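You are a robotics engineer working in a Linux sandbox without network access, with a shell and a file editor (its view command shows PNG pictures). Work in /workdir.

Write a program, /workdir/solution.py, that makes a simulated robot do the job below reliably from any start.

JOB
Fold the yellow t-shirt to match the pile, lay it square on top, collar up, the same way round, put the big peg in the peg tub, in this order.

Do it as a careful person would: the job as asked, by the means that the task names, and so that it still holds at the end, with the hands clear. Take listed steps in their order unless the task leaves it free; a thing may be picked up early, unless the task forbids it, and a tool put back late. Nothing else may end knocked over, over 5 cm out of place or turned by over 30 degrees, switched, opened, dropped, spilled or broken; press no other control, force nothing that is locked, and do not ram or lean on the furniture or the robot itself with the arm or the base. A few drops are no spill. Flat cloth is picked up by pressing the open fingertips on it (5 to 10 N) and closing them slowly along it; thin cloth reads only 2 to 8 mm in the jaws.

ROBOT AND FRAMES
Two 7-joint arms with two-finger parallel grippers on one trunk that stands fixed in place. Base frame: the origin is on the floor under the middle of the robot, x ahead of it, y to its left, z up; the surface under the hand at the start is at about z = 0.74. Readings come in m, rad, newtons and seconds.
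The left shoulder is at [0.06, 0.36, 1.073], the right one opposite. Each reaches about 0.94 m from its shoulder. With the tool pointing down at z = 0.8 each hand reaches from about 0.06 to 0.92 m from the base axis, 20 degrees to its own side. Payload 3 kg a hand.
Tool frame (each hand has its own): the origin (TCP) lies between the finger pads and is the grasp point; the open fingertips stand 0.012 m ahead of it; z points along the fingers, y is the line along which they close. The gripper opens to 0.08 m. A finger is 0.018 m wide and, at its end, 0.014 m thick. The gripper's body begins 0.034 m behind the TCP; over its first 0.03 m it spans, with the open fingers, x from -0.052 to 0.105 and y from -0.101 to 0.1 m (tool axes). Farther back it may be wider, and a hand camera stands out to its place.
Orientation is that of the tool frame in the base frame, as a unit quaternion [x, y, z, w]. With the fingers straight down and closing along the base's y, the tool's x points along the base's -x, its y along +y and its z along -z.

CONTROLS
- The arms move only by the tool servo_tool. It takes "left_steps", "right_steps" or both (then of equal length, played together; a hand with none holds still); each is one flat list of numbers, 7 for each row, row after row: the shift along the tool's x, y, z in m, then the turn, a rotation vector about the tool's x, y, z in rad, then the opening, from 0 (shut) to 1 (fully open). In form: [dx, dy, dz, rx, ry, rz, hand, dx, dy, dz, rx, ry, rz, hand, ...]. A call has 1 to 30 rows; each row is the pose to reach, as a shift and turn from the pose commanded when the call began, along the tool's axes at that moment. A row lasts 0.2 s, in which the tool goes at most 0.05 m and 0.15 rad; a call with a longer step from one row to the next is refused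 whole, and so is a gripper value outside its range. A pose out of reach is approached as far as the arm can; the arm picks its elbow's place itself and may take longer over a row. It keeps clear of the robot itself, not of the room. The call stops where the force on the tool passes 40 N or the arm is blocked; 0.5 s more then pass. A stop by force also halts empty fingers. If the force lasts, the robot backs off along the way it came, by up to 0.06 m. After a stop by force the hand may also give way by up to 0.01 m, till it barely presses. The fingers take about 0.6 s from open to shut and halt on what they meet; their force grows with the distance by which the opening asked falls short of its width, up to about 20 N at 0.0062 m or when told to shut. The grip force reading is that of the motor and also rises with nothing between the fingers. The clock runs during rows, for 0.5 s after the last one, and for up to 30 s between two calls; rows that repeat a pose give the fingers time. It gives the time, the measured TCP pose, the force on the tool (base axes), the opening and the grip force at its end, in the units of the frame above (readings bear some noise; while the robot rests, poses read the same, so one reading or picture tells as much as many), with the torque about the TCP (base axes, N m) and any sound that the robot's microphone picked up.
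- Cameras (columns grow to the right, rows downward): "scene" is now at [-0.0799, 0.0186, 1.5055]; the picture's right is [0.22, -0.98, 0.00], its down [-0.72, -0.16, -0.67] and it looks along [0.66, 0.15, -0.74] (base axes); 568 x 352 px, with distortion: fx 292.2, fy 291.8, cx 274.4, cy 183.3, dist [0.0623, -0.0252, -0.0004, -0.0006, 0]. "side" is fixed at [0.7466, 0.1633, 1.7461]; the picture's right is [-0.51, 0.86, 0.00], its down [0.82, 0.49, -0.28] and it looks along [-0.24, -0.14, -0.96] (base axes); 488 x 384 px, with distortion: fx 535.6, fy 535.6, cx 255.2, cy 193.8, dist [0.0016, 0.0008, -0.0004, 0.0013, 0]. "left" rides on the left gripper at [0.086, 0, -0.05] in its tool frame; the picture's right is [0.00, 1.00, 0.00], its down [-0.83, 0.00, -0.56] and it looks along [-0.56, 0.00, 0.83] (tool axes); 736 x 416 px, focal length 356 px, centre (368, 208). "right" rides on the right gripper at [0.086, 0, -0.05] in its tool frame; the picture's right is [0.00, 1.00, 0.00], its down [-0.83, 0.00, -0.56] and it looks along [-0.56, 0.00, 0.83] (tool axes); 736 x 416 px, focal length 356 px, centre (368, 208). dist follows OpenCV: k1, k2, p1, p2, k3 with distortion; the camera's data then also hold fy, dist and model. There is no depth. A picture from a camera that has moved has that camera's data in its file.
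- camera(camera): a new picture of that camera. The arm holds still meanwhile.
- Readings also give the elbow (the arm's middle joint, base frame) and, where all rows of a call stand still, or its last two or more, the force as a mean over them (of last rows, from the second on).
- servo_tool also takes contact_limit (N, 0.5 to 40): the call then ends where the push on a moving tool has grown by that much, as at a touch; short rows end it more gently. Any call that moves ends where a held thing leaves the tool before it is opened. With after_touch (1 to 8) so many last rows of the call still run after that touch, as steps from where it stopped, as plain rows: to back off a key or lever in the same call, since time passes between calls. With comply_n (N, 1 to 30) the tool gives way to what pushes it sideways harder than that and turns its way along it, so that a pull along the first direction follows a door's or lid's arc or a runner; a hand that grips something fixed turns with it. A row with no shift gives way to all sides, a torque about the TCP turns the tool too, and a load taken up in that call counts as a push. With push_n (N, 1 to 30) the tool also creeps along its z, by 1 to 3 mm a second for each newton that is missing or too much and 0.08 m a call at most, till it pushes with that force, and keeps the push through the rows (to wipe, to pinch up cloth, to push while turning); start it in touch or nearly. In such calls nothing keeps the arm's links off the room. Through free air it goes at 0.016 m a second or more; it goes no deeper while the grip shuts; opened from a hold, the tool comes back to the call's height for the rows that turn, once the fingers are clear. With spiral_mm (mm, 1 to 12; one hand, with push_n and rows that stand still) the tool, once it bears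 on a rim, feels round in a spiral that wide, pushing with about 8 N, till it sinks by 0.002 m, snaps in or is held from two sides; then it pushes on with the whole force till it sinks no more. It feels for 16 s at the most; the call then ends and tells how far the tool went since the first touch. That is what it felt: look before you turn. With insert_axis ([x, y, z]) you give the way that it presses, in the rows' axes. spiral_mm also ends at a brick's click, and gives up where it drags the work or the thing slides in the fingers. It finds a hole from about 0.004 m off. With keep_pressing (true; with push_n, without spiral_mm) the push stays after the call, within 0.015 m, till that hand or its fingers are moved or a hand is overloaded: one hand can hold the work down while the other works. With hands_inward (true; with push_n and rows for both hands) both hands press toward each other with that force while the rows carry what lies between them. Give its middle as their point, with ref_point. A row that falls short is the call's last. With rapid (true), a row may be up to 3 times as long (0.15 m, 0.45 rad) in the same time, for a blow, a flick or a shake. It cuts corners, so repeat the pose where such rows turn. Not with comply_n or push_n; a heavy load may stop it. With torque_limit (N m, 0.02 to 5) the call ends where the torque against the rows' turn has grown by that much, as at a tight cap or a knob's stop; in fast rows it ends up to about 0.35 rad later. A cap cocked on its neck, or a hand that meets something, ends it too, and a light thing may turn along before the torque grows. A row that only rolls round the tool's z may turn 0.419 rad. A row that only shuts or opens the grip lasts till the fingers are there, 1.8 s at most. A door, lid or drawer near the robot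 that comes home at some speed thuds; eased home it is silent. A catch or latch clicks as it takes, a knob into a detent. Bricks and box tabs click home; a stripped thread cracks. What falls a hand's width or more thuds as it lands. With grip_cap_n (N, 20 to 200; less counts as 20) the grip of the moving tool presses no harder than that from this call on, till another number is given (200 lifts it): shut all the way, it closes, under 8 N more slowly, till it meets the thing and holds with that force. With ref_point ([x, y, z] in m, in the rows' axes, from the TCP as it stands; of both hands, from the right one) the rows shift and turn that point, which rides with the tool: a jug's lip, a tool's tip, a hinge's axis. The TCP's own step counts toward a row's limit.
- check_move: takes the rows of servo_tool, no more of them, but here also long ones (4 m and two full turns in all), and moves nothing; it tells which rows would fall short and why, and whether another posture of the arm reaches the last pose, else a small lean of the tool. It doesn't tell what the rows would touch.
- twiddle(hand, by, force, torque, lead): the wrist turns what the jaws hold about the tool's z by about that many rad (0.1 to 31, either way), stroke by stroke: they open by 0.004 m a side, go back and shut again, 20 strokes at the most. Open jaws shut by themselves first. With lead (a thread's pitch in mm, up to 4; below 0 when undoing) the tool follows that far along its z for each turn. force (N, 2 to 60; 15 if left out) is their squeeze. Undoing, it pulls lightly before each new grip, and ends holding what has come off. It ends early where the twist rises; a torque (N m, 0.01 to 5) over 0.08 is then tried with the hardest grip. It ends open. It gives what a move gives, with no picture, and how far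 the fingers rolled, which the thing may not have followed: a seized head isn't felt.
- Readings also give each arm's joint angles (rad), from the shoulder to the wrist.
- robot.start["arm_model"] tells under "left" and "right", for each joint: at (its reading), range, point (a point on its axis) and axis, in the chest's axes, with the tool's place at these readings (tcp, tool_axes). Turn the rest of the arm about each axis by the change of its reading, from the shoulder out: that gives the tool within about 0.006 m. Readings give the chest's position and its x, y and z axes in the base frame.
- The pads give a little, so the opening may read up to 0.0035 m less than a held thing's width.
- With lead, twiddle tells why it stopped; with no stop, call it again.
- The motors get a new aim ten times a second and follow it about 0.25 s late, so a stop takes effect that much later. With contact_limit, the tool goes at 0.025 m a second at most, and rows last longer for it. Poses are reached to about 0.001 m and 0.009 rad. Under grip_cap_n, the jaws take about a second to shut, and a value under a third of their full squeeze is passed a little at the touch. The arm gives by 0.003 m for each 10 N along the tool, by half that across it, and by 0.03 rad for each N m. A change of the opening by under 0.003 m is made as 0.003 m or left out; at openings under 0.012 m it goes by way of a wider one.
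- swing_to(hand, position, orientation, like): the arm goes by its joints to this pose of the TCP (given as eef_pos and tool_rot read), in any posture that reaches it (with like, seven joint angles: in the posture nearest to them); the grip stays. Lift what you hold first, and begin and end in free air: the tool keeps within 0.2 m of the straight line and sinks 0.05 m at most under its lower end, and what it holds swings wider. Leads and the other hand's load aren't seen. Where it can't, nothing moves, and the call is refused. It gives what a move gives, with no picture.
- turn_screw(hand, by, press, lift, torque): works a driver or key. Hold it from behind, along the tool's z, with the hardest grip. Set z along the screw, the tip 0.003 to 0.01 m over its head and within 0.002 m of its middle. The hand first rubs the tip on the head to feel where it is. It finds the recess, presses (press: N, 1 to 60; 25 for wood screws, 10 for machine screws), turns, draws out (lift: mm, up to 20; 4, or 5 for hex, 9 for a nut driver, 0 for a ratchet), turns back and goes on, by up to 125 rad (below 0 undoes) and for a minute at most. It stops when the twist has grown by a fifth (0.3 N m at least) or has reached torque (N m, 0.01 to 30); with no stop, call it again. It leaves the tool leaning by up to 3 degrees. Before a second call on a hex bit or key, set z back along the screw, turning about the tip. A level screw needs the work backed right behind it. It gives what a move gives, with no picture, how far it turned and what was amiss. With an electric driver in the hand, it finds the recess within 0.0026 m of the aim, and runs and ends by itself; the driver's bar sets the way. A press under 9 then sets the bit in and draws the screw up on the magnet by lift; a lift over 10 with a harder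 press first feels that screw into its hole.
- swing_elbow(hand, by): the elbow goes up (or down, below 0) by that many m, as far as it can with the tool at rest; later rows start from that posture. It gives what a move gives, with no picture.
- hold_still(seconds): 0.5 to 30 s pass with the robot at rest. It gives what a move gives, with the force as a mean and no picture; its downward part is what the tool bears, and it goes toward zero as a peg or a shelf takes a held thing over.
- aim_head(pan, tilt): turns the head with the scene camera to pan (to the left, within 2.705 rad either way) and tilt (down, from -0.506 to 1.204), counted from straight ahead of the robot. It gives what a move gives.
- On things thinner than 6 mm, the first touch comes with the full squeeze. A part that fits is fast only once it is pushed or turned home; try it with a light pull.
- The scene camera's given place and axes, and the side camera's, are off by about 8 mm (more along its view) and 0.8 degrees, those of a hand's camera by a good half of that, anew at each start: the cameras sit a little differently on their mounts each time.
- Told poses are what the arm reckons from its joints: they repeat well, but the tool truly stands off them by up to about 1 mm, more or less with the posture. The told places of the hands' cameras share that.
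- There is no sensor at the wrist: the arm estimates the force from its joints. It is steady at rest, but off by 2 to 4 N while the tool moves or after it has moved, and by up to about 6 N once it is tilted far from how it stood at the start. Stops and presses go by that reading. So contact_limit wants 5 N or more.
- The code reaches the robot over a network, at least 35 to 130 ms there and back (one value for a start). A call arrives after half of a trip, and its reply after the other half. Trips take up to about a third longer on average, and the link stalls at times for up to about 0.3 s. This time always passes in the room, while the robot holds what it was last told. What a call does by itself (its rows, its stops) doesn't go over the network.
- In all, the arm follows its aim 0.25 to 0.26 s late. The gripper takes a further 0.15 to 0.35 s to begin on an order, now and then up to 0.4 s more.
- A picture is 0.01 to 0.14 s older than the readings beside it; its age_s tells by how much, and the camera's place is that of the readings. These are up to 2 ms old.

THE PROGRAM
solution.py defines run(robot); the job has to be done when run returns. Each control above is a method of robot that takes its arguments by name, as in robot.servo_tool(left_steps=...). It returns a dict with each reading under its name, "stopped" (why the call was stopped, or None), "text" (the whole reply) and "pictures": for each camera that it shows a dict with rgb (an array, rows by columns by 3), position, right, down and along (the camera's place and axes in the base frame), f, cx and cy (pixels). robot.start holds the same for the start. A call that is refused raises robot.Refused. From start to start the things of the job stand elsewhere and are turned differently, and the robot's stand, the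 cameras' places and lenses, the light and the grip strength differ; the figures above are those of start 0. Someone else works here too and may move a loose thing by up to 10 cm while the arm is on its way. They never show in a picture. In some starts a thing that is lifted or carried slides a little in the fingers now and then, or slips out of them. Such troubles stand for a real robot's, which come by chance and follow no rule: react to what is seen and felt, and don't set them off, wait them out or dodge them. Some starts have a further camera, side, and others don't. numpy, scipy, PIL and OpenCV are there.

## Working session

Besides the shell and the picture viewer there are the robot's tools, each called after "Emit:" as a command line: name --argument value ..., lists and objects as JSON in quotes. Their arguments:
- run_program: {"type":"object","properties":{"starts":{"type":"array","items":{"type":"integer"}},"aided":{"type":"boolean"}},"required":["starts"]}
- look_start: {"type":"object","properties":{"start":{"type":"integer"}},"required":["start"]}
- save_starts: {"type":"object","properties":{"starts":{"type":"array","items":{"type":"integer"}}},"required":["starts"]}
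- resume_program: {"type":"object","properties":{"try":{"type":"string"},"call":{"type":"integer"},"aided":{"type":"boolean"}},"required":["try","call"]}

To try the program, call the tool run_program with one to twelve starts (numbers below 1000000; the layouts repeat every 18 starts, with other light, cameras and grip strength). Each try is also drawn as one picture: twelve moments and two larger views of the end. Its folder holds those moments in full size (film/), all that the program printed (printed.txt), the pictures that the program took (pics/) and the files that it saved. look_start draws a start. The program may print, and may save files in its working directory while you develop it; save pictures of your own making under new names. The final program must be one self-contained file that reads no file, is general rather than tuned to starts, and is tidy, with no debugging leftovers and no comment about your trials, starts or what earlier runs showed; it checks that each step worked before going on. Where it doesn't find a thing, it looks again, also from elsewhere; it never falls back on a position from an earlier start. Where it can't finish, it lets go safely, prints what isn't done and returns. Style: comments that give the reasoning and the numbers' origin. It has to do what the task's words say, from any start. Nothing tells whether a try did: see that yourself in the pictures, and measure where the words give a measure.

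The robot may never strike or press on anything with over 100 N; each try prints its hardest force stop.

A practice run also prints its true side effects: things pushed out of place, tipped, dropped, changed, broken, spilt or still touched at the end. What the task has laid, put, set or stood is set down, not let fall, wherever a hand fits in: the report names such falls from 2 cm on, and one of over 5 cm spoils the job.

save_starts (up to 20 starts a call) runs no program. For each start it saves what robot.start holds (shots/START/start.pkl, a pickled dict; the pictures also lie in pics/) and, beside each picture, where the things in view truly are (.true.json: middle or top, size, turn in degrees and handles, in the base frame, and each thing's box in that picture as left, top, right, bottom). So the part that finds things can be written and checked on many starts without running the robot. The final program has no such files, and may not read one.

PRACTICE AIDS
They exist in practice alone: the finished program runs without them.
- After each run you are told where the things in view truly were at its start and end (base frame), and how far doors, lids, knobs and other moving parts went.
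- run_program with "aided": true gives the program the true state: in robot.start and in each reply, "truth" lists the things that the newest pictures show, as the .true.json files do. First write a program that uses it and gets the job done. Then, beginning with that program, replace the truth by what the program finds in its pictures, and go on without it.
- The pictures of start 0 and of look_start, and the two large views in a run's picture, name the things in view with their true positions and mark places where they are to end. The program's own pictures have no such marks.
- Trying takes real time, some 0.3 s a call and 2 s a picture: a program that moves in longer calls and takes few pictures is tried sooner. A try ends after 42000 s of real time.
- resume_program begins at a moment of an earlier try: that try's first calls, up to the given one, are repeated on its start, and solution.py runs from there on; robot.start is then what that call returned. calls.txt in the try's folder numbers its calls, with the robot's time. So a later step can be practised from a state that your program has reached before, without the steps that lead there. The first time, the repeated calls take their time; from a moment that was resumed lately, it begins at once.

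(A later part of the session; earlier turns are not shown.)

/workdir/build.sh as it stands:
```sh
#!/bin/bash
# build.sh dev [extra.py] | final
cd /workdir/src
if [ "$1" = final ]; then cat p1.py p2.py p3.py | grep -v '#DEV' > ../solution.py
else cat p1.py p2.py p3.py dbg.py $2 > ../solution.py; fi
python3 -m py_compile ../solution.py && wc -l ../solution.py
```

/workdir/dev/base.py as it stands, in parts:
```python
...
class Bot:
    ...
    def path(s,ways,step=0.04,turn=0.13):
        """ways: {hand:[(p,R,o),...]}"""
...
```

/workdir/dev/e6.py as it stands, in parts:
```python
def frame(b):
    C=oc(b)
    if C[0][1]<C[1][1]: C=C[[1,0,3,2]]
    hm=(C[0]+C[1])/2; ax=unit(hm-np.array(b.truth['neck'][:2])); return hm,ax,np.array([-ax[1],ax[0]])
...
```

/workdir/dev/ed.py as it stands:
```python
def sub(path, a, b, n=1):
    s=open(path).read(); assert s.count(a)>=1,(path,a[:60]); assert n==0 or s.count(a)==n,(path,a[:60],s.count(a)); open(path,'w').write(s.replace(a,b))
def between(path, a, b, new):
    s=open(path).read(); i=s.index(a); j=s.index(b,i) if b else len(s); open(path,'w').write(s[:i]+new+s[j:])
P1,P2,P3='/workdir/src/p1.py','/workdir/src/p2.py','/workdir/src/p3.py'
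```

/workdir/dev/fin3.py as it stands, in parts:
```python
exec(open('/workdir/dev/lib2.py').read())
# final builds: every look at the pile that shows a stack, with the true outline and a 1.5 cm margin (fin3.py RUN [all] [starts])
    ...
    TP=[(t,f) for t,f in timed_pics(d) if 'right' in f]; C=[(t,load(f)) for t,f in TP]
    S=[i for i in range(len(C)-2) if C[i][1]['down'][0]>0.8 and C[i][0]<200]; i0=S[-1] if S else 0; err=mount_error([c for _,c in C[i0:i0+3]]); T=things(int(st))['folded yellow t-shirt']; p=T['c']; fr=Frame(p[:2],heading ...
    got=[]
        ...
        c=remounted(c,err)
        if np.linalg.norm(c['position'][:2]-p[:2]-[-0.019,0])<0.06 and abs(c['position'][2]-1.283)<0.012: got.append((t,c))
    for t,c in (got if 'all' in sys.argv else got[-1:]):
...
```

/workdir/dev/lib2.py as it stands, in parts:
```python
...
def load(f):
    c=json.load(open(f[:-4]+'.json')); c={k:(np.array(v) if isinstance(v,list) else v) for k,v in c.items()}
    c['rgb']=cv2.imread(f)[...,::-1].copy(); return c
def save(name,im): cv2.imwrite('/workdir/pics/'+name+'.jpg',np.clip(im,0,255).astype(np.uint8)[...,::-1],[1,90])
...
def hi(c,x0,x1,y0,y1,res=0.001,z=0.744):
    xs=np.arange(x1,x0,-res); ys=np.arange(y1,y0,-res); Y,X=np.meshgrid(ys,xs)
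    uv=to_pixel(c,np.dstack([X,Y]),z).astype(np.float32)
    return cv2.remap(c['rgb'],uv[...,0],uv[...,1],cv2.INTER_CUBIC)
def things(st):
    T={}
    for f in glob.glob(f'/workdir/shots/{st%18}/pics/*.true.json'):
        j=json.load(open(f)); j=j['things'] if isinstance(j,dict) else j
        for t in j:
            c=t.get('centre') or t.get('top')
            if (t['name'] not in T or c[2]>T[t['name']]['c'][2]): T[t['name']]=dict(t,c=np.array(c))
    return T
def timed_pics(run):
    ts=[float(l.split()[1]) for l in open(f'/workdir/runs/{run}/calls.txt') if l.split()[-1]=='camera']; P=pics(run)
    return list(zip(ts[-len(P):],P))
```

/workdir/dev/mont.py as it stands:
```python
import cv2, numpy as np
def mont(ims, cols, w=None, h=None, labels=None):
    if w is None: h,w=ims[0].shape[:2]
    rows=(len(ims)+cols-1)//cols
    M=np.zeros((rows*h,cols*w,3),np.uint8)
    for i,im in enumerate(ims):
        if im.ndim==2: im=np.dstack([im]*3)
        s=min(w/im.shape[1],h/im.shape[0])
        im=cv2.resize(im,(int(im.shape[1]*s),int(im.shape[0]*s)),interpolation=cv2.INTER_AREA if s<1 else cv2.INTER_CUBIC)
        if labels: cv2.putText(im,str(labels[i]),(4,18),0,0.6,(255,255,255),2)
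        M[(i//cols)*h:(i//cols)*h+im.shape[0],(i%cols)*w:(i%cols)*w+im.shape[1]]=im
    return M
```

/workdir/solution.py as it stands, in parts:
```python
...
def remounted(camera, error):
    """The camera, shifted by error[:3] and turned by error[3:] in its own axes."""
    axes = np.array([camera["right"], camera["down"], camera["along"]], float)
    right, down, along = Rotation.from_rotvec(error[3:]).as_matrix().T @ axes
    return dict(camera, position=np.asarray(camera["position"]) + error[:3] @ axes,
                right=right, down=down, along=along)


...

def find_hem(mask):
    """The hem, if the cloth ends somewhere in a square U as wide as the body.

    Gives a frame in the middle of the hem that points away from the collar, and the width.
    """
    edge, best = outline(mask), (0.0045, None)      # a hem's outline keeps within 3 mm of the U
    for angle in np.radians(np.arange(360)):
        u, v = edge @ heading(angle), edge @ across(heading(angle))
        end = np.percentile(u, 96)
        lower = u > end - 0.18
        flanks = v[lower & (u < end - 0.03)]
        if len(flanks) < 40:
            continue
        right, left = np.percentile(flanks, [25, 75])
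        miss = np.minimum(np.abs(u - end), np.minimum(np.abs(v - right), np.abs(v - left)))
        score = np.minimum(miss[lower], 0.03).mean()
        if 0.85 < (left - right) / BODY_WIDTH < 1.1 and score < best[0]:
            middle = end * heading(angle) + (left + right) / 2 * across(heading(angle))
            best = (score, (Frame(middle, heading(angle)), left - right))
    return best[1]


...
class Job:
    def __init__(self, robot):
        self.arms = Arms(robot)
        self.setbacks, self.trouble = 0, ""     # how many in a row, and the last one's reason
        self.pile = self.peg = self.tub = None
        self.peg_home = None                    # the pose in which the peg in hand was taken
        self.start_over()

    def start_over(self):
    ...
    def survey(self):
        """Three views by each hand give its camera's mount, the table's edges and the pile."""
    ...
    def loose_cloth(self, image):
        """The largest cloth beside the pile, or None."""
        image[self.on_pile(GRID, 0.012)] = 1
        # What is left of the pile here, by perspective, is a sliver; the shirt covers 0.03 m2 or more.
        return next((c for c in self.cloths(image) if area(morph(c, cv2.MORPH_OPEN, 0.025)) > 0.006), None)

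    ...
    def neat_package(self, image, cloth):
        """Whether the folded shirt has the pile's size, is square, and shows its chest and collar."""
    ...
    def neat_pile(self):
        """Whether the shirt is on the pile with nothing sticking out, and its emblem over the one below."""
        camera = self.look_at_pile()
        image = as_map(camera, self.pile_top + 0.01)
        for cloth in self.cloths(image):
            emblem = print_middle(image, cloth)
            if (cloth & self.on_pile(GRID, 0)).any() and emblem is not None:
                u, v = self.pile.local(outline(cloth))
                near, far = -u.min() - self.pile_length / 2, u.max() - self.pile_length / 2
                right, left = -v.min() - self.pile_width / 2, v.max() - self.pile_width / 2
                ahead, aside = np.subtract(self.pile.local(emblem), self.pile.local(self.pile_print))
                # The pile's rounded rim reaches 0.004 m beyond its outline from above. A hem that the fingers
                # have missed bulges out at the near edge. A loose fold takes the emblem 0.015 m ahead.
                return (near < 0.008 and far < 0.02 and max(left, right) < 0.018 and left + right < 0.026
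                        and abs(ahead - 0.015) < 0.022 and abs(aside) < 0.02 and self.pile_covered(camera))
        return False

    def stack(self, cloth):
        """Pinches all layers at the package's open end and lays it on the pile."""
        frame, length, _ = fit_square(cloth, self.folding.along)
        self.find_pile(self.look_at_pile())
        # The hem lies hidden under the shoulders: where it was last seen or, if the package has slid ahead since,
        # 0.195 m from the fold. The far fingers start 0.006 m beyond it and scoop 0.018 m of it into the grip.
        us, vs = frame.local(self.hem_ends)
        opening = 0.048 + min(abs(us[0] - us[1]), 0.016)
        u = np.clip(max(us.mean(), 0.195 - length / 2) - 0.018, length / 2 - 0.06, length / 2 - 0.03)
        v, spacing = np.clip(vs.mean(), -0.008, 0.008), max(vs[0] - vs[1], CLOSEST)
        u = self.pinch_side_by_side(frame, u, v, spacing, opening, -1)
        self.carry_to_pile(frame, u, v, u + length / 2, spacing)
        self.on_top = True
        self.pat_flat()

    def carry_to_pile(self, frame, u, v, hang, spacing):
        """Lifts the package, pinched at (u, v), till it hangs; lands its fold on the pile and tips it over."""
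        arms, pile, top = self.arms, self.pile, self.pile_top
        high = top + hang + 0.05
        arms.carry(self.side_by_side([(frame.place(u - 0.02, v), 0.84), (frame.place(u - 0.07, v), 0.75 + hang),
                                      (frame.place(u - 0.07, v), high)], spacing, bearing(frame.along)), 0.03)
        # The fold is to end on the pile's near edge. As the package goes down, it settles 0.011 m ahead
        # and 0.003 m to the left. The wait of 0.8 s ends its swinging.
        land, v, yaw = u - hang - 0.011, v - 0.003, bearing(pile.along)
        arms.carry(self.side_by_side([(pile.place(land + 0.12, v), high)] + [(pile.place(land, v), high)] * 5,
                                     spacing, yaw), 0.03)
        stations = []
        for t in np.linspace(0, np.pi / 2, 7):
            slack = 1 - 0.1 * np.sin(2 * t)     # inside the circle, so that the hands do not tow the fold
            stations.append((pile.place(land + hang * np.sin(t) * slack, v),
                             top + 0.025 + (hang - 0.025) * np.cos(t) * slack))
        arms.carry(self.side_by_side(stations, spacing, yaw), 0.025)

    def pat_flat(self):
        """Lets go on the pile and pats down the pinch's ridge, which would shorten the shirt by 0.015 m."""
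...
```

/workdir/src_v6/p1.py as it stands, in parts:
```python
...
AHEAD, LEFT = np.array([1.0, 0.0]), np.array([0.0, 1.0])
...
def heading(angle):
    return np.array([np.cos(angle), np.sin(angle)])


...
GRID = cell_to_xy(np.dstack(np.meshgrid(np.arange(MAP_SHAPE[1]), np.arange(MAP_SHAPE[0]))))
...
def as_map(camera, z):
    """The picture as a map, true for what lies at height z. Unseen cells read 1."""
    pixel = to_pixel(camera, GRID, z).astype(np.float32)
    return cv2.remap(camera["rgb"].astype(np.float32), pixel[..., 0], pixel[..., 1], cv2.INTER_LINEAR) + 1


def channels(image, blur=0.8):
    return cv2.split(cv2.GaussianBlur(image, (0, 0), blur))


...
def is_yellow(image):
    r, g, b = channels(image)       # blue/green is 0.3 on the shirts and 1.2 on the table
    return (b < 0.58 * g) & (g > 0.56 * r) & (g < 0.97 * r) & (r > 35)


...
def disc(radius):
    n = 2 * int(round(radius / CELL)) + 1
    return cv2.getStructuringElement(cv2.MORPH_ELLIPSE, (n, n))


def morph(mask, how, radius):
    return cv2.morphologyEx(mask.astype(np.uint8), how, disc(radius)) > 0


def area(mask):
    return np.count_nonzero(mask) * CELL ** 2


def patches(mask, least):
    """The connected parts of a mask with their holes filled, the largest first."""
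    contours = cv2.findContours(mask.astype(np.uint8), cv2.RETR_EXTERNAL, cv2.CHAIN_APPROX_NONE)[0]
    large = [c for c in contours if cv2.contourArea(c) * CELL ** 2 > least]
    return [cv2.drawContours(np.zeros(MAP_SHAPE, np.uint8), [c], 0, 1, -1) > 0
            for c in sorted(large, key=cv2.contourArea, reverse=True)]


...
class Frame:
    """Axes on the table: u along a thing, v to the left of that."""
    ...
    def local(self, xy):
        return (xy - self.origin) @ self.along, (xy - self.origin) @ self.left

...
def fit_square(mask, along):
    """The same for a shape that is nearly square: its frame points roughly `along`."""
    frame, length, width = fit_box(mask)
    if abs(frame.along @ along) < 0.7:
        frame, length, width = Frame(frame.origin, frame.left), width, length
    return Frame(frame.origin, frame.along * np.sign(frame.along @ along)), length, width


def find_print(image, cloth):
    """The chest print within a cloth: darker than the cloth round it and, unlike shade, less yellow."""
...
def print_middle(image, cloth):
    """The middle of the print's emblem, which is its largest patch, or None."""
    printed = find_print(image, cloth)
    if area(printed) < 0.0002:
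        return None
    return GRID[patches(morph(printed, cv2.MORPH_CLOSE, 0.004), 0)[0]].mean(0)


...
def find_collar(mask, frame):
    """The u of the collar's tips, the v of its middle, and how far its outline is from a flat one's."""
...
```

View /workdir/pics/a.jpg

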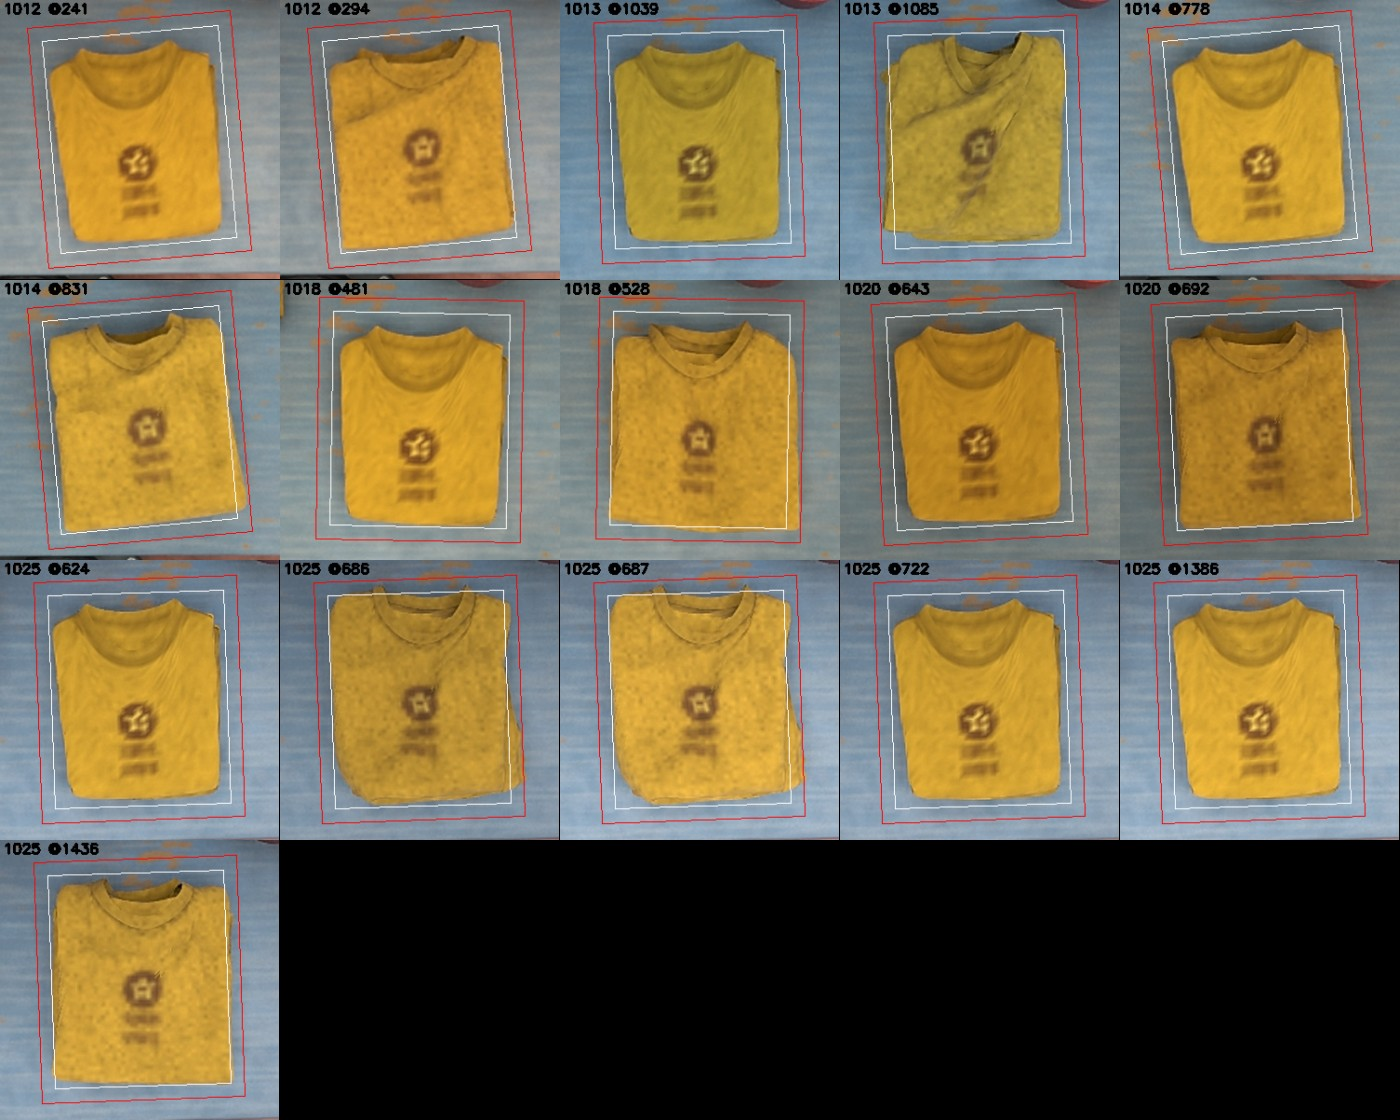

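```bash
cd /workdir; cat > dev/pk2.py <<'E'
exec(open('/workdir/dev/lib2.py').read())
# final builds: every look at a package (pk2.py RUN starts)
ims=[]
for st in sys.argv[2:]:
    d=f'{sys.argv[1]}_start{st}'; p=things(int(st))['folded yellow t-shirt']['c']
    for t,f in timed_pics(d):
        c=load(f)
        if 'left' in f and abs(c['position'][2]-1.233)<0.01:
            m=as_map(c,0.756); m[np.linalg.norm(GRID-p[:2],axis=-1)<0.15]=1
            cl=patches(morph(is_yellow(m),cv2.MORPH_OPEN,0.004),0.01)[0]; fr,L,W=fit_square(cl,AHEAD); e=print_middle(m,cl)
            tips=-find_collar(cl,Frame(fr.origin,-fr.along))[0]
            txt='L%.3f W%.3f f%.2f'%(L,W,area(cl)/L/W)+('' if e is None else ' c%.3f v%.3f'%(tips-fr.local(e)[0],fr.local(e)[1]))
            print(st,int(t),txt); q=fr.origin
            im=hi(c,q[0]-.14,q[0]+.14,q[1]-.14,q[1]+.14,0.0014,0.756).copy(); cv2.putText(im,'%s @%d'%(st,t),(3,14),0,0.5,(255,255,255),2); ims.append(im)
d='065_start1021'; T=things(1021)['folded yellow t-shirt']; p=T['c']; fr=Frame(p[:2],heading(np.radians(T['yaw']+90)))
if sys.argv[1]=='065':
    c=load(min(timed_pics(d),key=lambda g:abs(g[0]-305.3))[1]); R=[load(f) for t,f in timed_pics(d) if 'right' in f]; print([(round(r['down'][0],1)) for r in R[:9]])
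    im=hi(c,p[0]-.14,p[0]+.14,p[1]-.14,p[1]+.14,0.0014,0.793).copy(); cv2.putText(im,'1021 pile',(3,14),0,0.5,(255,255,255),2); ims.append(im)
save('a',mont(ims,6,200,200))
E
python3 dev/pk2.py 065 1013 1014 1018 1020 1025
```

```text
1013 250 L0.226 W0.214 f0.88 c0.131 v0.013
1013 1032 L0.213 W0.192 f0.93 c0.123 v0.003
1014 270 L0.213 W0.192 f0.93 c0.124 v-0.005
1014 772 L0.215 W0.186 f0.95 c0.128 v-0.002
1018 475 L0.220 W0.196 f0.94 c0.136 v0.006
1020 230 L0.212 W0.211 f0.86 c0.124 v-0.004
1020 637 L0.213 W0.187 f0.93 c0.129 v-0.001
1025 618 L0.213 W0.189 f0.94 c0.130 v0.001
1025 1380 L0.214 W0.192 f0.95 c0.126 v-0.002
[np.float64(-1.0), np.float64(1.0), np.float64(1.0), np.float64(1.0), np.float64(0.1), np.float64(1.0), np.float64(0.0), np.float64(0.0), np.float64(1.0)]
```

View /workdir/pics/a.jpg

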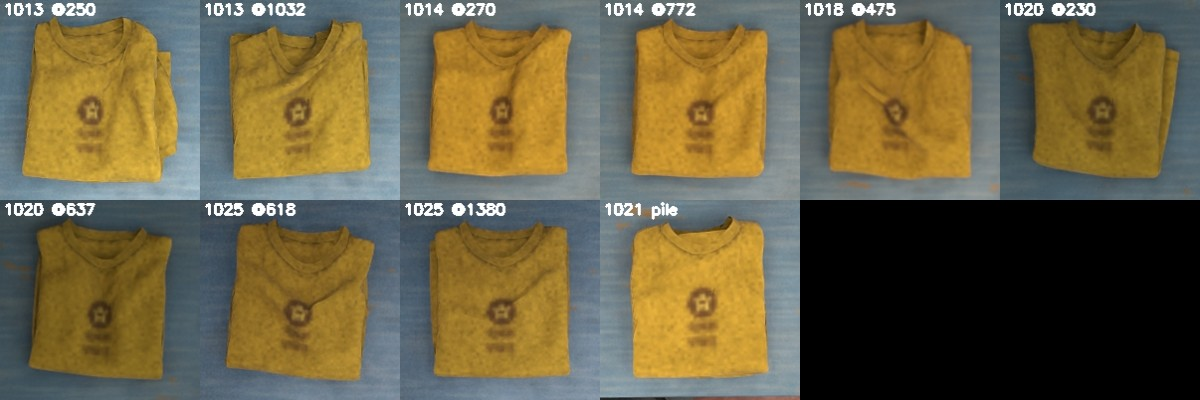

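```bash
cd /workdir; cat > dev/crs.py <<'E'
exec(open('/workdir/dev/lib2.py').read())
ims=[]
for d in sorted(glob.glob('/workdir/runs/065_start*'))+[f'/workdir/runs/052_start{s}' for s in (650,652,653,657,658,665)]+[f'/workdir/runs/046_start{s}' for s in (629,630,632,637,640,641)]:
    d=os.path.basename(d); st=d.split('start')[1]; T=things(int(st))['folded yellow t-shirt']; p=T['c']; fr=Frame(p[:2],heading(np.radians(T['yaw']+90)))
    got=[c for c in (load(f) for t,f in timed_pics(d) if 'right' in f) if np.linalg.norm(c['position'][:2]-p[:2]-[-0.019,0])<0.03 and abs(c['position'][2]-1.283)<0.01]
    if not got: continue
    c=got[-1]; m=as_map(c,0.793); cl=[q for q in patches(morph(is_yellow(m),cv2.MORPH_OPEN,0.004),0.01) if np.linalg.norm(GRID[q].mean(0)-p[:2])<0.08][0]
    u,v=fr.local(GRID); g=channels(m,1.2)[1]; chest=(np.abs(v)<0.075)&(u>-0.09)&(u<0.045)&~morph(find_print(m,cl),cv2.MORPH_DILATE,0.012)
    dark=1-g/cv2.morphologyEx(g,cv2.MORPH_CLOSE,disc(0.012))
    print(st,'%.3f/%.3f'%tuple(np.percentile(dark[chest],[50,97])),end=' | ')
    if st=='1013': ims.append(hi(c,p[0]-.13,p[0]+.13,p[1]-.13,p[1]+.13,0.0007,0.793).copy())
f=sorted(glob.glob('/workdir/runs/065_start1013/pics/*right.png'))
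for x in f[-4:-2]: ims.append(cv2.resize(load(x)['rgb'],(656,371)))
save('a',np.hstack([cv2.resize(i,(int(i.shape[1]*371/i.shape[0]),371)) for i in ims[:2]]))
E
python3 dev/crs.py
```

```text
1012 0.015/0.133 | 1013 0.018/0.144 | 1014 0.016/0.138 | 1015 0.013/0.144 | 1016 0.015/0.116 | 1017 0.017/0.119 | 1018 0.016/0.120 | 1019 0.015/0.130 | 1020 0.016/0.134 | 1021 0.017/0.130 | 1024 0.014/0.112 | 1025 0.017/0.127 | 650 0.015/0.108 | 652 0.020/0.142 | 653 0.013/0.118 | 657 0.013/0.124 | 658 0.012/0.114 | 665 0.019/0.152 | 629 0.018/0.174 | 630 0.010/0.146 | 632 0.019/0.143 | 637 0.016/0.129 | 640 0.016/0.135 | 641 0.013/0.138 | 
```

View /workdir/pics/a.jpg

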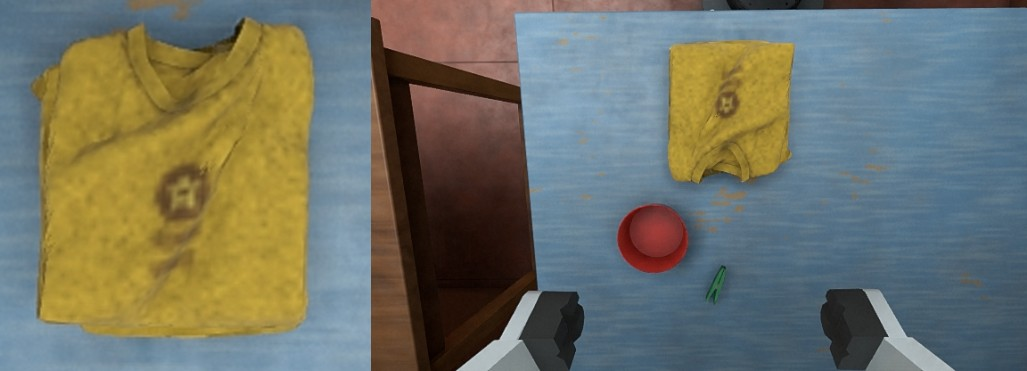

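```bash
cd /workdir; python3 - <<'E'
s=open('dev/crs.py').read()
a=s.index("    u,v=fr.local(GRID)"); 
s=s[:a]+'''    e=print_middle(m,cl); u,v=Frame(e,fr.along).local(GRID); g=channels(m,1.5)[1]
    chest=morph(cl,cv2.MORPH_ERODE,0.016)&(u<0.045)&(u>-0.08)&~((np.abs(v)<0.032)&(u<0.03))
    dark=1-g/cv2.morphologyEx(g,cv2.MORPH_CLOSE,disc(0.012))
    w=np.clip(dark-0.06,0,1)*((np.abs(v)<0.04)&(u<-0.025)&(u>-0.075))
    print(st,'%3.0f %4.1f %3.0f'%(1000*np.percentile(dark[chest],98),1e4*area(chest&(dark>0.08)),1000*(w*v).sum()/w.sum()),end=' | ')
'''
open('dev/crs.py','w').write(s)
E
python3 dev/crs.py
```

```text
1012  99  2.7  -2 | 1013 115  6.4   9 | 1014  86  3.2  -2 | 1015  66  2.1   0 | 1016  65  0.6   3 | 1017  49  0.0   1 | 1018  53  0.0  -3 | 1019  60  0.2  -2 | 1020  71  1.5  -3 | 1021  64  0.4  -1 | 1024  54  0.6  -1 | 1025  57  0.5   2 | 650  57  0.5   2 | 652  91  4.1   2 | 653  41  0.0   2 | 657  54  0.0  -4 | 658  51  0.0  -2 | 665  64  0.5  -2 | 629 146  9.6  -3 | 630  38  0.0   0 | 632  52  0.0   1 | 637  84  3.2  -0 | 640  53  0.0   1 | 641  60  1.2   2 | 
```

```bash
cd /workdir; python3 - <<'E'
exec(open('/workdir/dev/ed.py').read())
sub(P1,'''def find_hem(mask):''','''def creased(image, cloth, emblem):
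    """The area of the dark lines on a folded shirt's chest. The print and the collar lie where the frame says."""
    (u, v), green = emblem.local(GRID), channels(image, 1.5)[1]
    plain = morph(cloth, cv2.MORPH_ERODE, 0.016) & (u > -0.08) & (u < 0.045) & ((np.abs(v) > 0.032) | (u > 0.03))
    return area(plain & (green < 0.92 * cv2.morphologyEx(green, cv2.MORPH_CLOSE, disc(0.012))))


def find_hem(mask):''')
sub(P1,'''"""The area of the dark lines on a folded shirt's chest. The print and the collar lie where the frame says."""''','''"""The area of the dark lines on a folded chest, beside the print and below the collar. `emblem` is a frame."""''')
sub(P3,'''        self.peg_home = None                    # the pose in which the peg in hand was taken
''','''        self.peg_home = None                    # the pose in which the peg in hand was taken
        self.layings = 0                        # how often the shirt has been laid on the pile
''')
sub(P3,'''        self.on_top = True
        self.pat_flat()''','''        self.on_top, self.layings = True, self.layings + 1
        self.pat_flat()''')
sub(P3,'''"""Whether the shirt is on the pile with nothing sticking out, and its emblem over the one below."""''','''"""Whether the shirt is on the pile and smooth, with nothing sticking out and its emblem over the one below."""''')
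sub(P3,'''                # The pile's rounded rim reaches''','''                # A crease across the chest shades 5 cm2. Hard light darkens mere ripples too, so the limit widens.
                smooth = creased(image, cloth, Frame(emblem, self.pile.along)) < 0.0005 * self.layings
                # The pile's rounded rim reaches''')
sub(P3,"return (near < 0.008 and far < 0.02 and max(left, right) < 0.018 and left + right < 0.026","return (smooth and near < 0.008 and far < 0.02 and max(left, right) < 0.018 and left + right < 0.026")
sub(P3,"it settles 0.011 m ahead","it settles 0.006 m ahead")
sub(P3,"u - hang - 0.011,","u - hang - 0.006,")
E
./build.sh final; awk 'length>120' solution.py; python3 - <<'E'
# replay the survey and the checks of the final file on the saved pictures
exec(open('/workdir/dev/lib2.py').read())
import pickle,importlib.util
spec=importlib.util.spec_from_file_location('s','/workdir/solution.py'); S=importlib.util.module_from_spec(spec); spec.loader.exec_module(S)
class R: start=pickle.load(open('/workdir/shots/0/start.pkl','rb'))
for st,t in ((1013,1085),(1015,272),(1014,270)):
    TP=timed_pics(f'065_start{st}'); P=[f for _,f in TP if '/000_' not in f]; it=iter(P); job=S.Job(R())
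    job.view=lambda *a:load(next(it)); job.park=lambda h:None; job.arms.rise=lambda:None; job.survey()
    f=min(TP,key=lambda g:abs(g[0]-t))[1]; hand='left' if 'left' in f else 'right'; c=S.remounted(load(f),job.arms.mount[hand])
    if hand=='right':
        job.look_at_pile=lambda:c; job.pile_covered=lambda c:True; job.layings=1; print(st,'neat_pile',job.neat_pile())
    else:
        im=S.as_map(c,0.756); cl=job.loose_cloth(im); fr,L,W=S.fit_square(cl,AHEAD); e=S.print_middle(im,cl); job.folding=fr
        print(st,'neat_package',job.neat_package(im,cl),'dL %.4f dW %.4f fill %.3f collar %.4f'%(L-job.pile_length,W-job.pile_width,S.area(cl)/L/W,-S.find_collar(cl,S.Frame(fr.origin,-fr.along))[0]-fr.local(e)[0]))
E
```

```text
1395 ../solution.py
1013 neat_pile False
1015 neat_pile True
1014 neat_package False dL -0.0011 dW 0.0104 fill 0.930 collar 0.1182
```

```bash
cd /workdir; rm -rf src_v7; cp -r src src_v7; cp solution.py src_v7/final.py
```

```text
(no output)
```

Emit:
run_program --starts '[1022,1023,1026,1027,1028,1029,1031,1033,1036,1037,1042,1043]'

```text
start 1022: the program ran to its end; ended at 361 s after 173 calls; force stops 0; side effects: none; picture: runs/066_start1022/film.png
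truly, at the start (base frame, m): yellow t-shirt middle [0.398, 0.307, 0.762], its own corners (two of the hem, then the upper outer ends) [[0.347, 0.284, 0.743], [0.402, 0.312, 0.742], [0.429, 0.244, 0.741], [0.356, 0.423, 0.742]], the middle of its top edge [0.444, 0.341, 0.742], 22% lying open; big peg middle [0.676, 0.022, 0.748], turned -56.0 degrees; peg tub top [0.58, -0.27, 0.744], turned -90.0 degrees; folded yellow t-shirt middle [0.367, -0.24, 0.771], turned -83.0 degrees; peg tub middle [0.58, -0.27, 0.765], turned -90.0 degrees; folded yellow t-shirt middle [0.369, -0.244, 0.75], turned -86.0 degrees
truly, at the end (base frame, m): yellow t-shirt middle [0.367, -0.245, 0.795], its own corners (two of the hem, then the upper outer ends) [[0.444, -0.179, 0.795], [0.452, -0.273, 0.791], [0.38, -0.3, 0.796], [0.386, -0.2, 0.79]], the middle of its top edge [0.454, -0.242, 0.784], 27% lying open; big peg middle [0.586, -0.269, 0.752], turned 174.0 degrees; peg tub top [0.58, -0.27, 0.744], turned -90.0 degrees

start 1023: the program ran to its end; ended at 355 s after 160 calls; force stops 0; side effects: none; picture: runs/066_start1023/film.png
truly, at the start (base frame, m): yellow t-shirt middle [0.392, 0.218, 0.762], its own corners (two of the hem, then the upper outer ends) [[0.341, 0.197, 0.743], [0.397, 0.223, 0.742], [0.422, 0.154, 0.741], [0.354, 0.335, 0.742]], the middle of its top edge [0.44, 0.25, 0.742], 22% lying open; big peg middle [0.593, -0.014, 0.748], turned -164.0 degrees; peg tub top [0.58, -0.37, 0.744], turned -90.0 degrees; peg tub middle [0.58, -0.37, 0.765], turned -90.0 degrees; folded yellow t-shirt middle [0.369, -0.32, 0.771], turned -88.0 degrees; folded yellow t-shirt middle [0.368, -0.327, 0.75], turned -90.0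 degrees
truly, at the end (base frame, m): yellow t-shirt middle [0.369, -0.319, 0.795], its own corners (two of the hem, then the upper outer ends) [[0.45, -0.286, 0.8], [0.44, -0.357, 0.797], [0.381, -0.37, 0.795], [0.395, -0.286, 0.793]], the middle of its top edge [0.457, -0.326, 0.784], 27% lying open; big peg middle [0.579, -0.371, 0.752], turned -16.0 degrees; peg tub top [0.58, -0.37, 0.744], turned -90.0 degrees

start 1026: the program ran to its end; ended at 321 s after 154 calls; force stops 0; side effects: none; picture: runs/066_start1026/film.png
truly, at the start (base frame, m): yellow t-shirt middle [0.519, 0.344, 0.762], its own corners (two of the hem, then the upper outer ends) [[0.47, 0.318, 0.743], [0.523, 0.35, 0.742], [0.555, 0.283, 0.741], [0.47, 0.456, 0.742]], the middle of its top edge [0.563, 0.381, 0.742], 22% lying open; big peg middle [0.694, -0.053, 0.748], turned -11.0 degrees; peg tub top [0.65, -0.256, 0.744], turned 26.0 degrees; folded yellow t-shirt middle [0.41, -0.269, 0.771], turned -92.0 degrees; peg tub middle [0.65, -0.256, 0.765], turned 26.0 degrees; folded yellow t-shirt middle [0.409, -0.28, 0.75], turned -95.0 degrees
truly, at the end (base frame, m): yellow t-shirt middle [0.404, -0.271, 0.795], its own corners (two of the hem, then the upper outer ends) [[0.494, -0.236, 0.789], [0.486, -0.305, 0.792], [0.412, -0.332, 0.797], [0.407, -0.205, 0.79]], the middle of its top edge [0.493, -0.272, 0.783], 26% lying open; big peg middle [0.651, -0.256, 0.752], turned -6.0 degrees; peg tub top [0.65, -0.256, 0.744], turned 26.0 degrees

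start 1027: the program ran to its end; ended at 316 s after 148 calls; force stops 0; side effects: none; picture: runs/066_start1027/film.png
truly, at the start (base frame, m): yellow t-shirt middle [0.578, 0.22, 0.762], its own corners (two of the hem, then the upper outer ends) [[0.542, 0.178, 0.743], [0.579, 0.227, 0.742], [0.634, 0.178, 0.741], [0.49, 0.306, 0.741]], the middle of its top edge [0.605, 0.271, 0.742], 22% lying open; big peg middle [0.707, -0.155, 0.748], turned -16.0 degrees; peg tub top [0.68, -0.37, 0.744], turned -90.0 degrees; folded yellow t-shirt middle [0.459, -0.298, 0.771], turned -87.0 degrees; peg tub middle [0.68, -0.37, 0.765], turned -90.0 degrees; folded yellow t-shirt middle [0.46, -0.305, 0.75], turned -89.0 degrees
truly, at the end (base frame, m): yellow t-shirt middle [0.456, -0.301, 0.795], its own corners (two of the hem, then the upper outer ends) [[0.544, -0.261, 0.796], [0.539, -0.322, 0.794], [0.476, -0.359, 0.791], [0.467, -0.26, 0.792]], the middle of its top edge [0.543, -0.296, 0.784], 27% lying open; big peg middle [0.679, -0.371, 0.752], turned -33.0 degrees; peg tub top [0.68, -0.37, 0.744], turned -90.0 degrees

start 1028: the program ran to its end; ended at 309 s after 146 calls; force stops 0; side effects: none; picture: runs/066_start1028/film.png
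truly, at the start (base frame, m): yellow t-shirt middle [0.553, 0.213, 0.762], its own corners (two of the hem, then the upper outer ends) [[0.5, 0.195, 0.743], [0.557, 0.218, 0.742], [0.578, 0.147, 0.741], [0.522, 0.332, 0.742]], the middle of its top edge [0.602, 0.242, 0.742], 22% lying open; big peg middle [0.589, -0.121, 0.748], turned 52.0 degrees; peg tub top [0.68, -0.42, 0.744], turned -90.0 degrees; folded yellow t-shirt middle [0.467, -0.334, 0.771], turned -84.0 degrees; folded yellow t-shirt middle [0.469, -0.339, 0.75], turned -87.0 degrees; peg tub middle [0.68, -0.42, 0.765], turned -90.0 degrees
truly, at the end (base frame, m): yellow t-shirt middle [0.463, -0.338, 0.795], its own corners (two of the hem, then the upper outer ends) [[0.543, -0.304, 0.792], [0.552, -0.354, 0.794], [0.468, -0.37, 0.8], [0.48, -0.308, 0.789]], the middle of its top edge [0.557, -0.351, 0.784], 26% lying open; big peg middle [0.681, -0.42, 0.752], turned -20.0 degrees; peg tub top [0.68, -0.42, 0.744], turned -90.0 degrees

start 1029: the program ran to its end; ended at 317 s after 144 calls; force stops 0; side effects: none; picture: runs/066_start1029/film.png
truly, at the start (base frame, m): yellow t-shirt middle [0.387, 0.136, 0.762], its own corners (two of the hem, then the upper outer ends) [[0.332, 0.128, 0.743], [0.392, 0.14, 0.742], [0.4, 0.067, 0.741], [0.379, 0.258, 0.742]], the middle of its top edge [0.441, 0.156, 0.742], 22% lying open; big peg middle [0.76, -0.246, 0.748], turned -3.0 degrees; peg tub top [0.58, -0.47, 0.744], turned -90.0 degrees; peg tub middle [0.58, -0.47, 0.765], turned -90.0 degrees; folded yellow t-shirt middle [0.364, -0.337, 0.771], turned -88.0 degrees; folded yellow t-shirt middle [0.364, -0.345, 0.75], turned -91.0 degrees
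truly, at the end (base frame, m): yellow t-shirt middle [0.356, -0.336, 0.796], its own corners (two of the hem, then the upper outer ends) [[0.438, -0.304, 0.792], [0.442, -0.357, 0.792], [0.368, -0.4, 0.79], [0.362, -0.276, 0.79]], the middle of its top edge [0.459, -0.338, 0.783], 27% lying open; big peg middle [0.58, -0.469, 0.752], turned 117.0 degrees; peg tub top [0.58, -0.47, 0.744], turned -90.0 degrees

start 1031: the program ran to its end; ended at 324 s after 147 calls; force stops 0; side effects: none; picture: runs/066_start1031/film.png
truly, at the start (base frame, m): yellow t-shirt middle [0.539, 0.324, 0.762], its own corners (two of the hem, then the upper outer ends) [[0.485, 0.312, 0.743], [0.544, 0.329, 0.742], [0.559, 0.257, 0.741], [0.518, 0.446, 0.742]], the middle of its top edge [0.591, 0.35, 0.742], 22% lying open; big peg middle [0.831, -0.209, 0.748], turned 159.0 degrees; peg tub top [0.73, -0.32, 0.744], turned -90.0 degrees; folded yellow t-shirt middle [0.52, -0.198, 0.771], turned -88.0 degrees; peg tub middle [0.73, -0.32, 0.765], turned -90.0 degrees; folded yellow t-shirt middle [0.52, -0.205, 0.75], turned -90.0 degrees
truly, at the end (base frame, m): yellow t-shirt middle [0.517, -0.192, 0.794], its own corners (two of the hem, then the upper outer ends) [[0.602, -0.142, 0.788], [0.598, -0.238, 0.791], [0.535, -0.236, 0.79], [0.516, -0.108, 0.792]], the middle of its top edge [0.632, -0.186, 0.784], 28% lying open; big peg middle [0.73, -0.319, 0.752], turned -46.0 degrees; peg tub top [0.73, -0.32, 0.744], turned -90.0 degrees

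start 1033: the program ran to its end; ended at 987 s after 458 calls; force stops 0; side effects: none; picture: runs/066_start1033/film.png
truly, at the start (base frame, m): yellow t-shirt middle [0.594, 0.213, 0.762], its own corners (two of the hem, then the upper outer ends) [[0.54, 0.199, 0.743], [0.599, 0.219, 0.742], [0.616, 0.147, 0.741], [0.57, 0.334, 0.742]], the middle of its top edge [0.645, 0.241, 0.742], 22% lying open; big peg middle [0.65, -0.145, 0.748], turned -138.0 degrees; peg tub top [0.68, -0.37, 0.744], turned -90.0 degrees; folded yellow t-shirt middle [0.459, -0.281, 0.771], turned -94.0 degrees; folded yellow t-shirt middle [0.457, -0.294, 0.75], turned -97.0 degrees; peg tub middle [0.68, -0.37, 0.765], turned -90.0 degrees
truly, at the end (base frame, m): yellow t-shirt middle [0.456, -0.282, 0.796], its own corners (two of the hem, then the upper outer ends) [[0.533, -0.258, 0.795], [0.522, -0.337, 0.798], [0.464, -0.342, 0.79], [0.462, -0.245, 0.799]], the middle of its top edge [0.543, -0.297, 0.783], 26% lying open; big peg middle [0.681, -0.37, 0.752], turned 163.0 degrees; peg tub top [0.68, -0.37, 0.744], turned -90.0 degrees

start 1036: the program ran to its end; ended at 342 s after 160 calls; force stops 0; side effects: none; picture: runs/066_start1036/film.png
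truly, at the start (base frame, m): yellow t-shirt middle [0.501, 0.436, 0.762], its own corners (two of the hem, then the upper outer ends) [[0.452, 0.409, 0.743], [0.504, 0.442, 0.742], [0.538, 0.377, 0.741], [0.448, 0.547, 0.742]], the middle of its top edge [0.544, 0.474, 0.742], 22% lying open; big peg middle [0.619, -0.097, 0.748], turned -74.0 degrees; peg tub top [0.63, -0.22, 0.744], turned -90.0 degrees; peg tub middle [0.63, -0.22, 0.765], turned -90.0 degrees; folded yellow t-shirt middle [0.415, -0.152, 0.771], turned -91.0 degrees; folded yellow t-shirt middle [0.413, -0.161, 0.75], turned -93.0 degrees
truly, at the end (base frame, m): yellow t-shirt middle [0.414, -0.157, 0.794], its own corners (two of the hem, then the upper outer ends) [[0.498, -0.095, 0.79], [0.505, -0.188, 0.789], [0.419, -0.228, 0.792], [0.407, -0.115, 0.787]], the middle of its top edge [0.517, -0.164, 0.783], 28% lying open; big peg middle [0.636, -0.221, 0.752], turned 162.0 degrees; peg tub top [0.631, -0.22, 0.744], turned -90.0 degrees

start 1037: the program ran to its end; ended at 304 s after 148 calls; force stops 0; side effects: none; picture: runs/066_start1037/film.png
truly, at the start (base frame, m): yellow t-shirt middle [0.56, 0.16, 0.762], its own corners (two of the hem, then the upper outer ends) [[0.521, 0.12, 0.743], [0.562, 0.167, 0.742], [0.613, 0.114, 0.741], [0.478, 0.252, 0.742]], the middle of its top edge [0.591, 0.209, 0.742], 22% lying open; big peg middle [0.563, -0.169, 0.748], turned -4.0 degrees; peg tub top [0.63, -0.47, 0.744], turned -90.0 degrees; folded yellow t-shirt middle [0.403, -0.406, 0.771], turned -88.0 degrees; folded yellow t-shirt middle [0.402, -0.414, 0.75], turned -90.0 degrees; peg tub middle [0.63, -0.47, 0.765], turned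 -90.0 degrees
truly, at the end (base frame, m): yellow t-shirt middle [0.398, -0.403, 0.794], its own corners (two of the hem, then the upper outer ends) [[0.481, -0.366, 0.796], [0.469, -0.448, 0.793], [0.408, -0.444, 0.797], [0.403, -0.347, 0.79]], the middle of its top edge [0.484, -0.402, 0.784], 27% lying open; big peg middle [0.629, -0.466, 0.752], turned 153.0 degrees; peg tub top [0.63, -0.47, 0.744], turned -90.0 degrees

start 1042: the program ran to its end; ended at 313 s after 147 calls; force stops 0; side effects: none; picture: runs/066_start1042/film.png
truly, at the start (base frame, m): yellow t-shirt middle [0.48, 0.267, 0.762], its own corners (two of the hem, then the upper outer ends) [[0.431, 0.239, 0.743], [0.483, 0.273, 0.742], [0.518, 0.208, 0.741], [0.426, 0.378, 0.742]], the middle of its top edge [0.522, 0.306, 0.742], 22% lying open; big peg middle [0.697, -0.193, 0.748], turned -121.0 degrees; peg tub top [0.58, -0.37, 0.744], turned -90.0 degrees; peg tub middle [0.58, -0.37, 0.765], turned -90.0 degrees; folded yellow t-shirt middle [0.352, -0.332, 0.771], turned -88.0 degrees; folded yellow t-shirt middle [0.351, -0.339, 0.75], turned -90.0 degrees
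truly, at the end (base frame, m): yellow t-shirt middle [0.347, -0.336, 0.795], its own corners (two of the hem, then the upper outer ends) [[0.424, -0.306, 0.791], [0.428, -0.367, 0.791], [0.363, -0.398, 0.791], [0.369, -0.28, 0.79]], the middle of its top edge [0.437, -0.334, 0.784], 26% lying open; big peg middle [0.579, -0.369, 0.752], turned -16.0 degrees; peg tub top [0.58, -0.37, 0.744], turned -90.0 degrees

start 1043: the program ran to its end; ended at 308 s after 147 calls; force stops 0; side effects: none; picture: runs/066_start1043/film.png
truly, at the start (base frame, m): yellow t-shirt middle [0.626, 0.284, 0.762], its own corners (two of the hem, then the upper outer ends) [[0.572, 0.272, 0.743], [0.632, 0.288, 0.742], [0.645, 0.216, 0.741], [0.609, 0.405, 0.742]], the middle of its top edge [0.679, 0.308, 0.742], 22% lying open; big peg middle [0.811, -0.098, 0.748], turned -65.0 degrees; peg tub top [0.73, -0.32, 0.744], turned -90.0 degrees; folded yellow t-shirt middle [0.52, -0.155, 0.771], turned -87.0 degrees; folded yellow t-shirt middle [0.52, -0.162, 0.75], turned -90.0 degrees; peg tub middle [0.73, -0.32, 0.765], turned -90.0 degrees
truly, at the end (base frame, m): yellow t-shirt middle [0.52, -0.153, 0.795], its own corners (two of the hem, then the upper outer ends) [[0.604, -0.117, 0.799], [0.612, -0.194, 0.794], [0.527, -0.197, 0.8], [0.542, -0.096, 0.79]], the middle of its top edge [0.619, -0.161, 0.784], 27% lying open; big peg middle [0.73, -0.319, 0.752], turned -79.0 degrees; peg tub top [0.73, -0.32, 0.744], turned -90.0 degrees
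```

```bash
cd /workdir; cat runs/066_start*/printed.txt | head -5; sed -i "s/S=\[i for i in range(len(C)-2).*i0=S\[-1\] if S else 0;/S=[i for i in range(len(C)-2) if C[i][1]['down'][0]<-0.8 and C[i][0]<120 and C[i][1]['position'][2]>1.28]; i0=S[-1] if S else 0;/" dev/fin3.py; python3 dev/fin3.py 066
```

```text
1022 @321 beyond the true pile: near -0.008 far -0.000 right 0.004 left 0.004 emblem [ 0.006 -0.007]
1023 @313 beyond the true pile: near -0.005 far -0.006 right 0.008 left 0.007 emblem [-0.     0.003]
1026 @283 beyond the true pile: near -0.006 far -0.005 right 0.001 left -0.002 emblem [-0.004  0.001]
1027 @278 beyond the true pile: near -0.006 far -0.004 right 0.002 left 0.000 emblem [-0.002 -0.005]
1028 @268 beyond the true pile: near -0.006 far -0.005 right 0.007 left 0.004 emblem [-0.006 -0.011]
1029 @280 beyond the true pile: near -0.004 far -0.006 right -0.001 left 0.000 emblem [-0.009 -0.002]
1031 @287 beyond the true pile: near -0.006 far -0.001 right -0.004 left 0.007 emblem [-0.002  0.013]
1033 @948 beyond the true pile: near -0.007 far -0.001 right -0.001 left -0.000 emblem [-0.001 -0.005]
1036 @302 beyond the true pile: near -0.009 far 0.005 right 0.011 left 0.002 emblem [ 0.001 -0.01 ]
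1037 @266 beyond the true pile: near -0.005 far -0.006 right -0.000 left 0.013 emblem [-0.005  0.008]
1042 @276 beyond the true pile: near -0.007 far -0.006 right 0.001 left -0.005 emblem [-0.003 -0.006]
1043 @274 beyond the true pile: near -0.006 far -0.004 right 0.004 left 0.013 emblem [-0.006  0.004]
```

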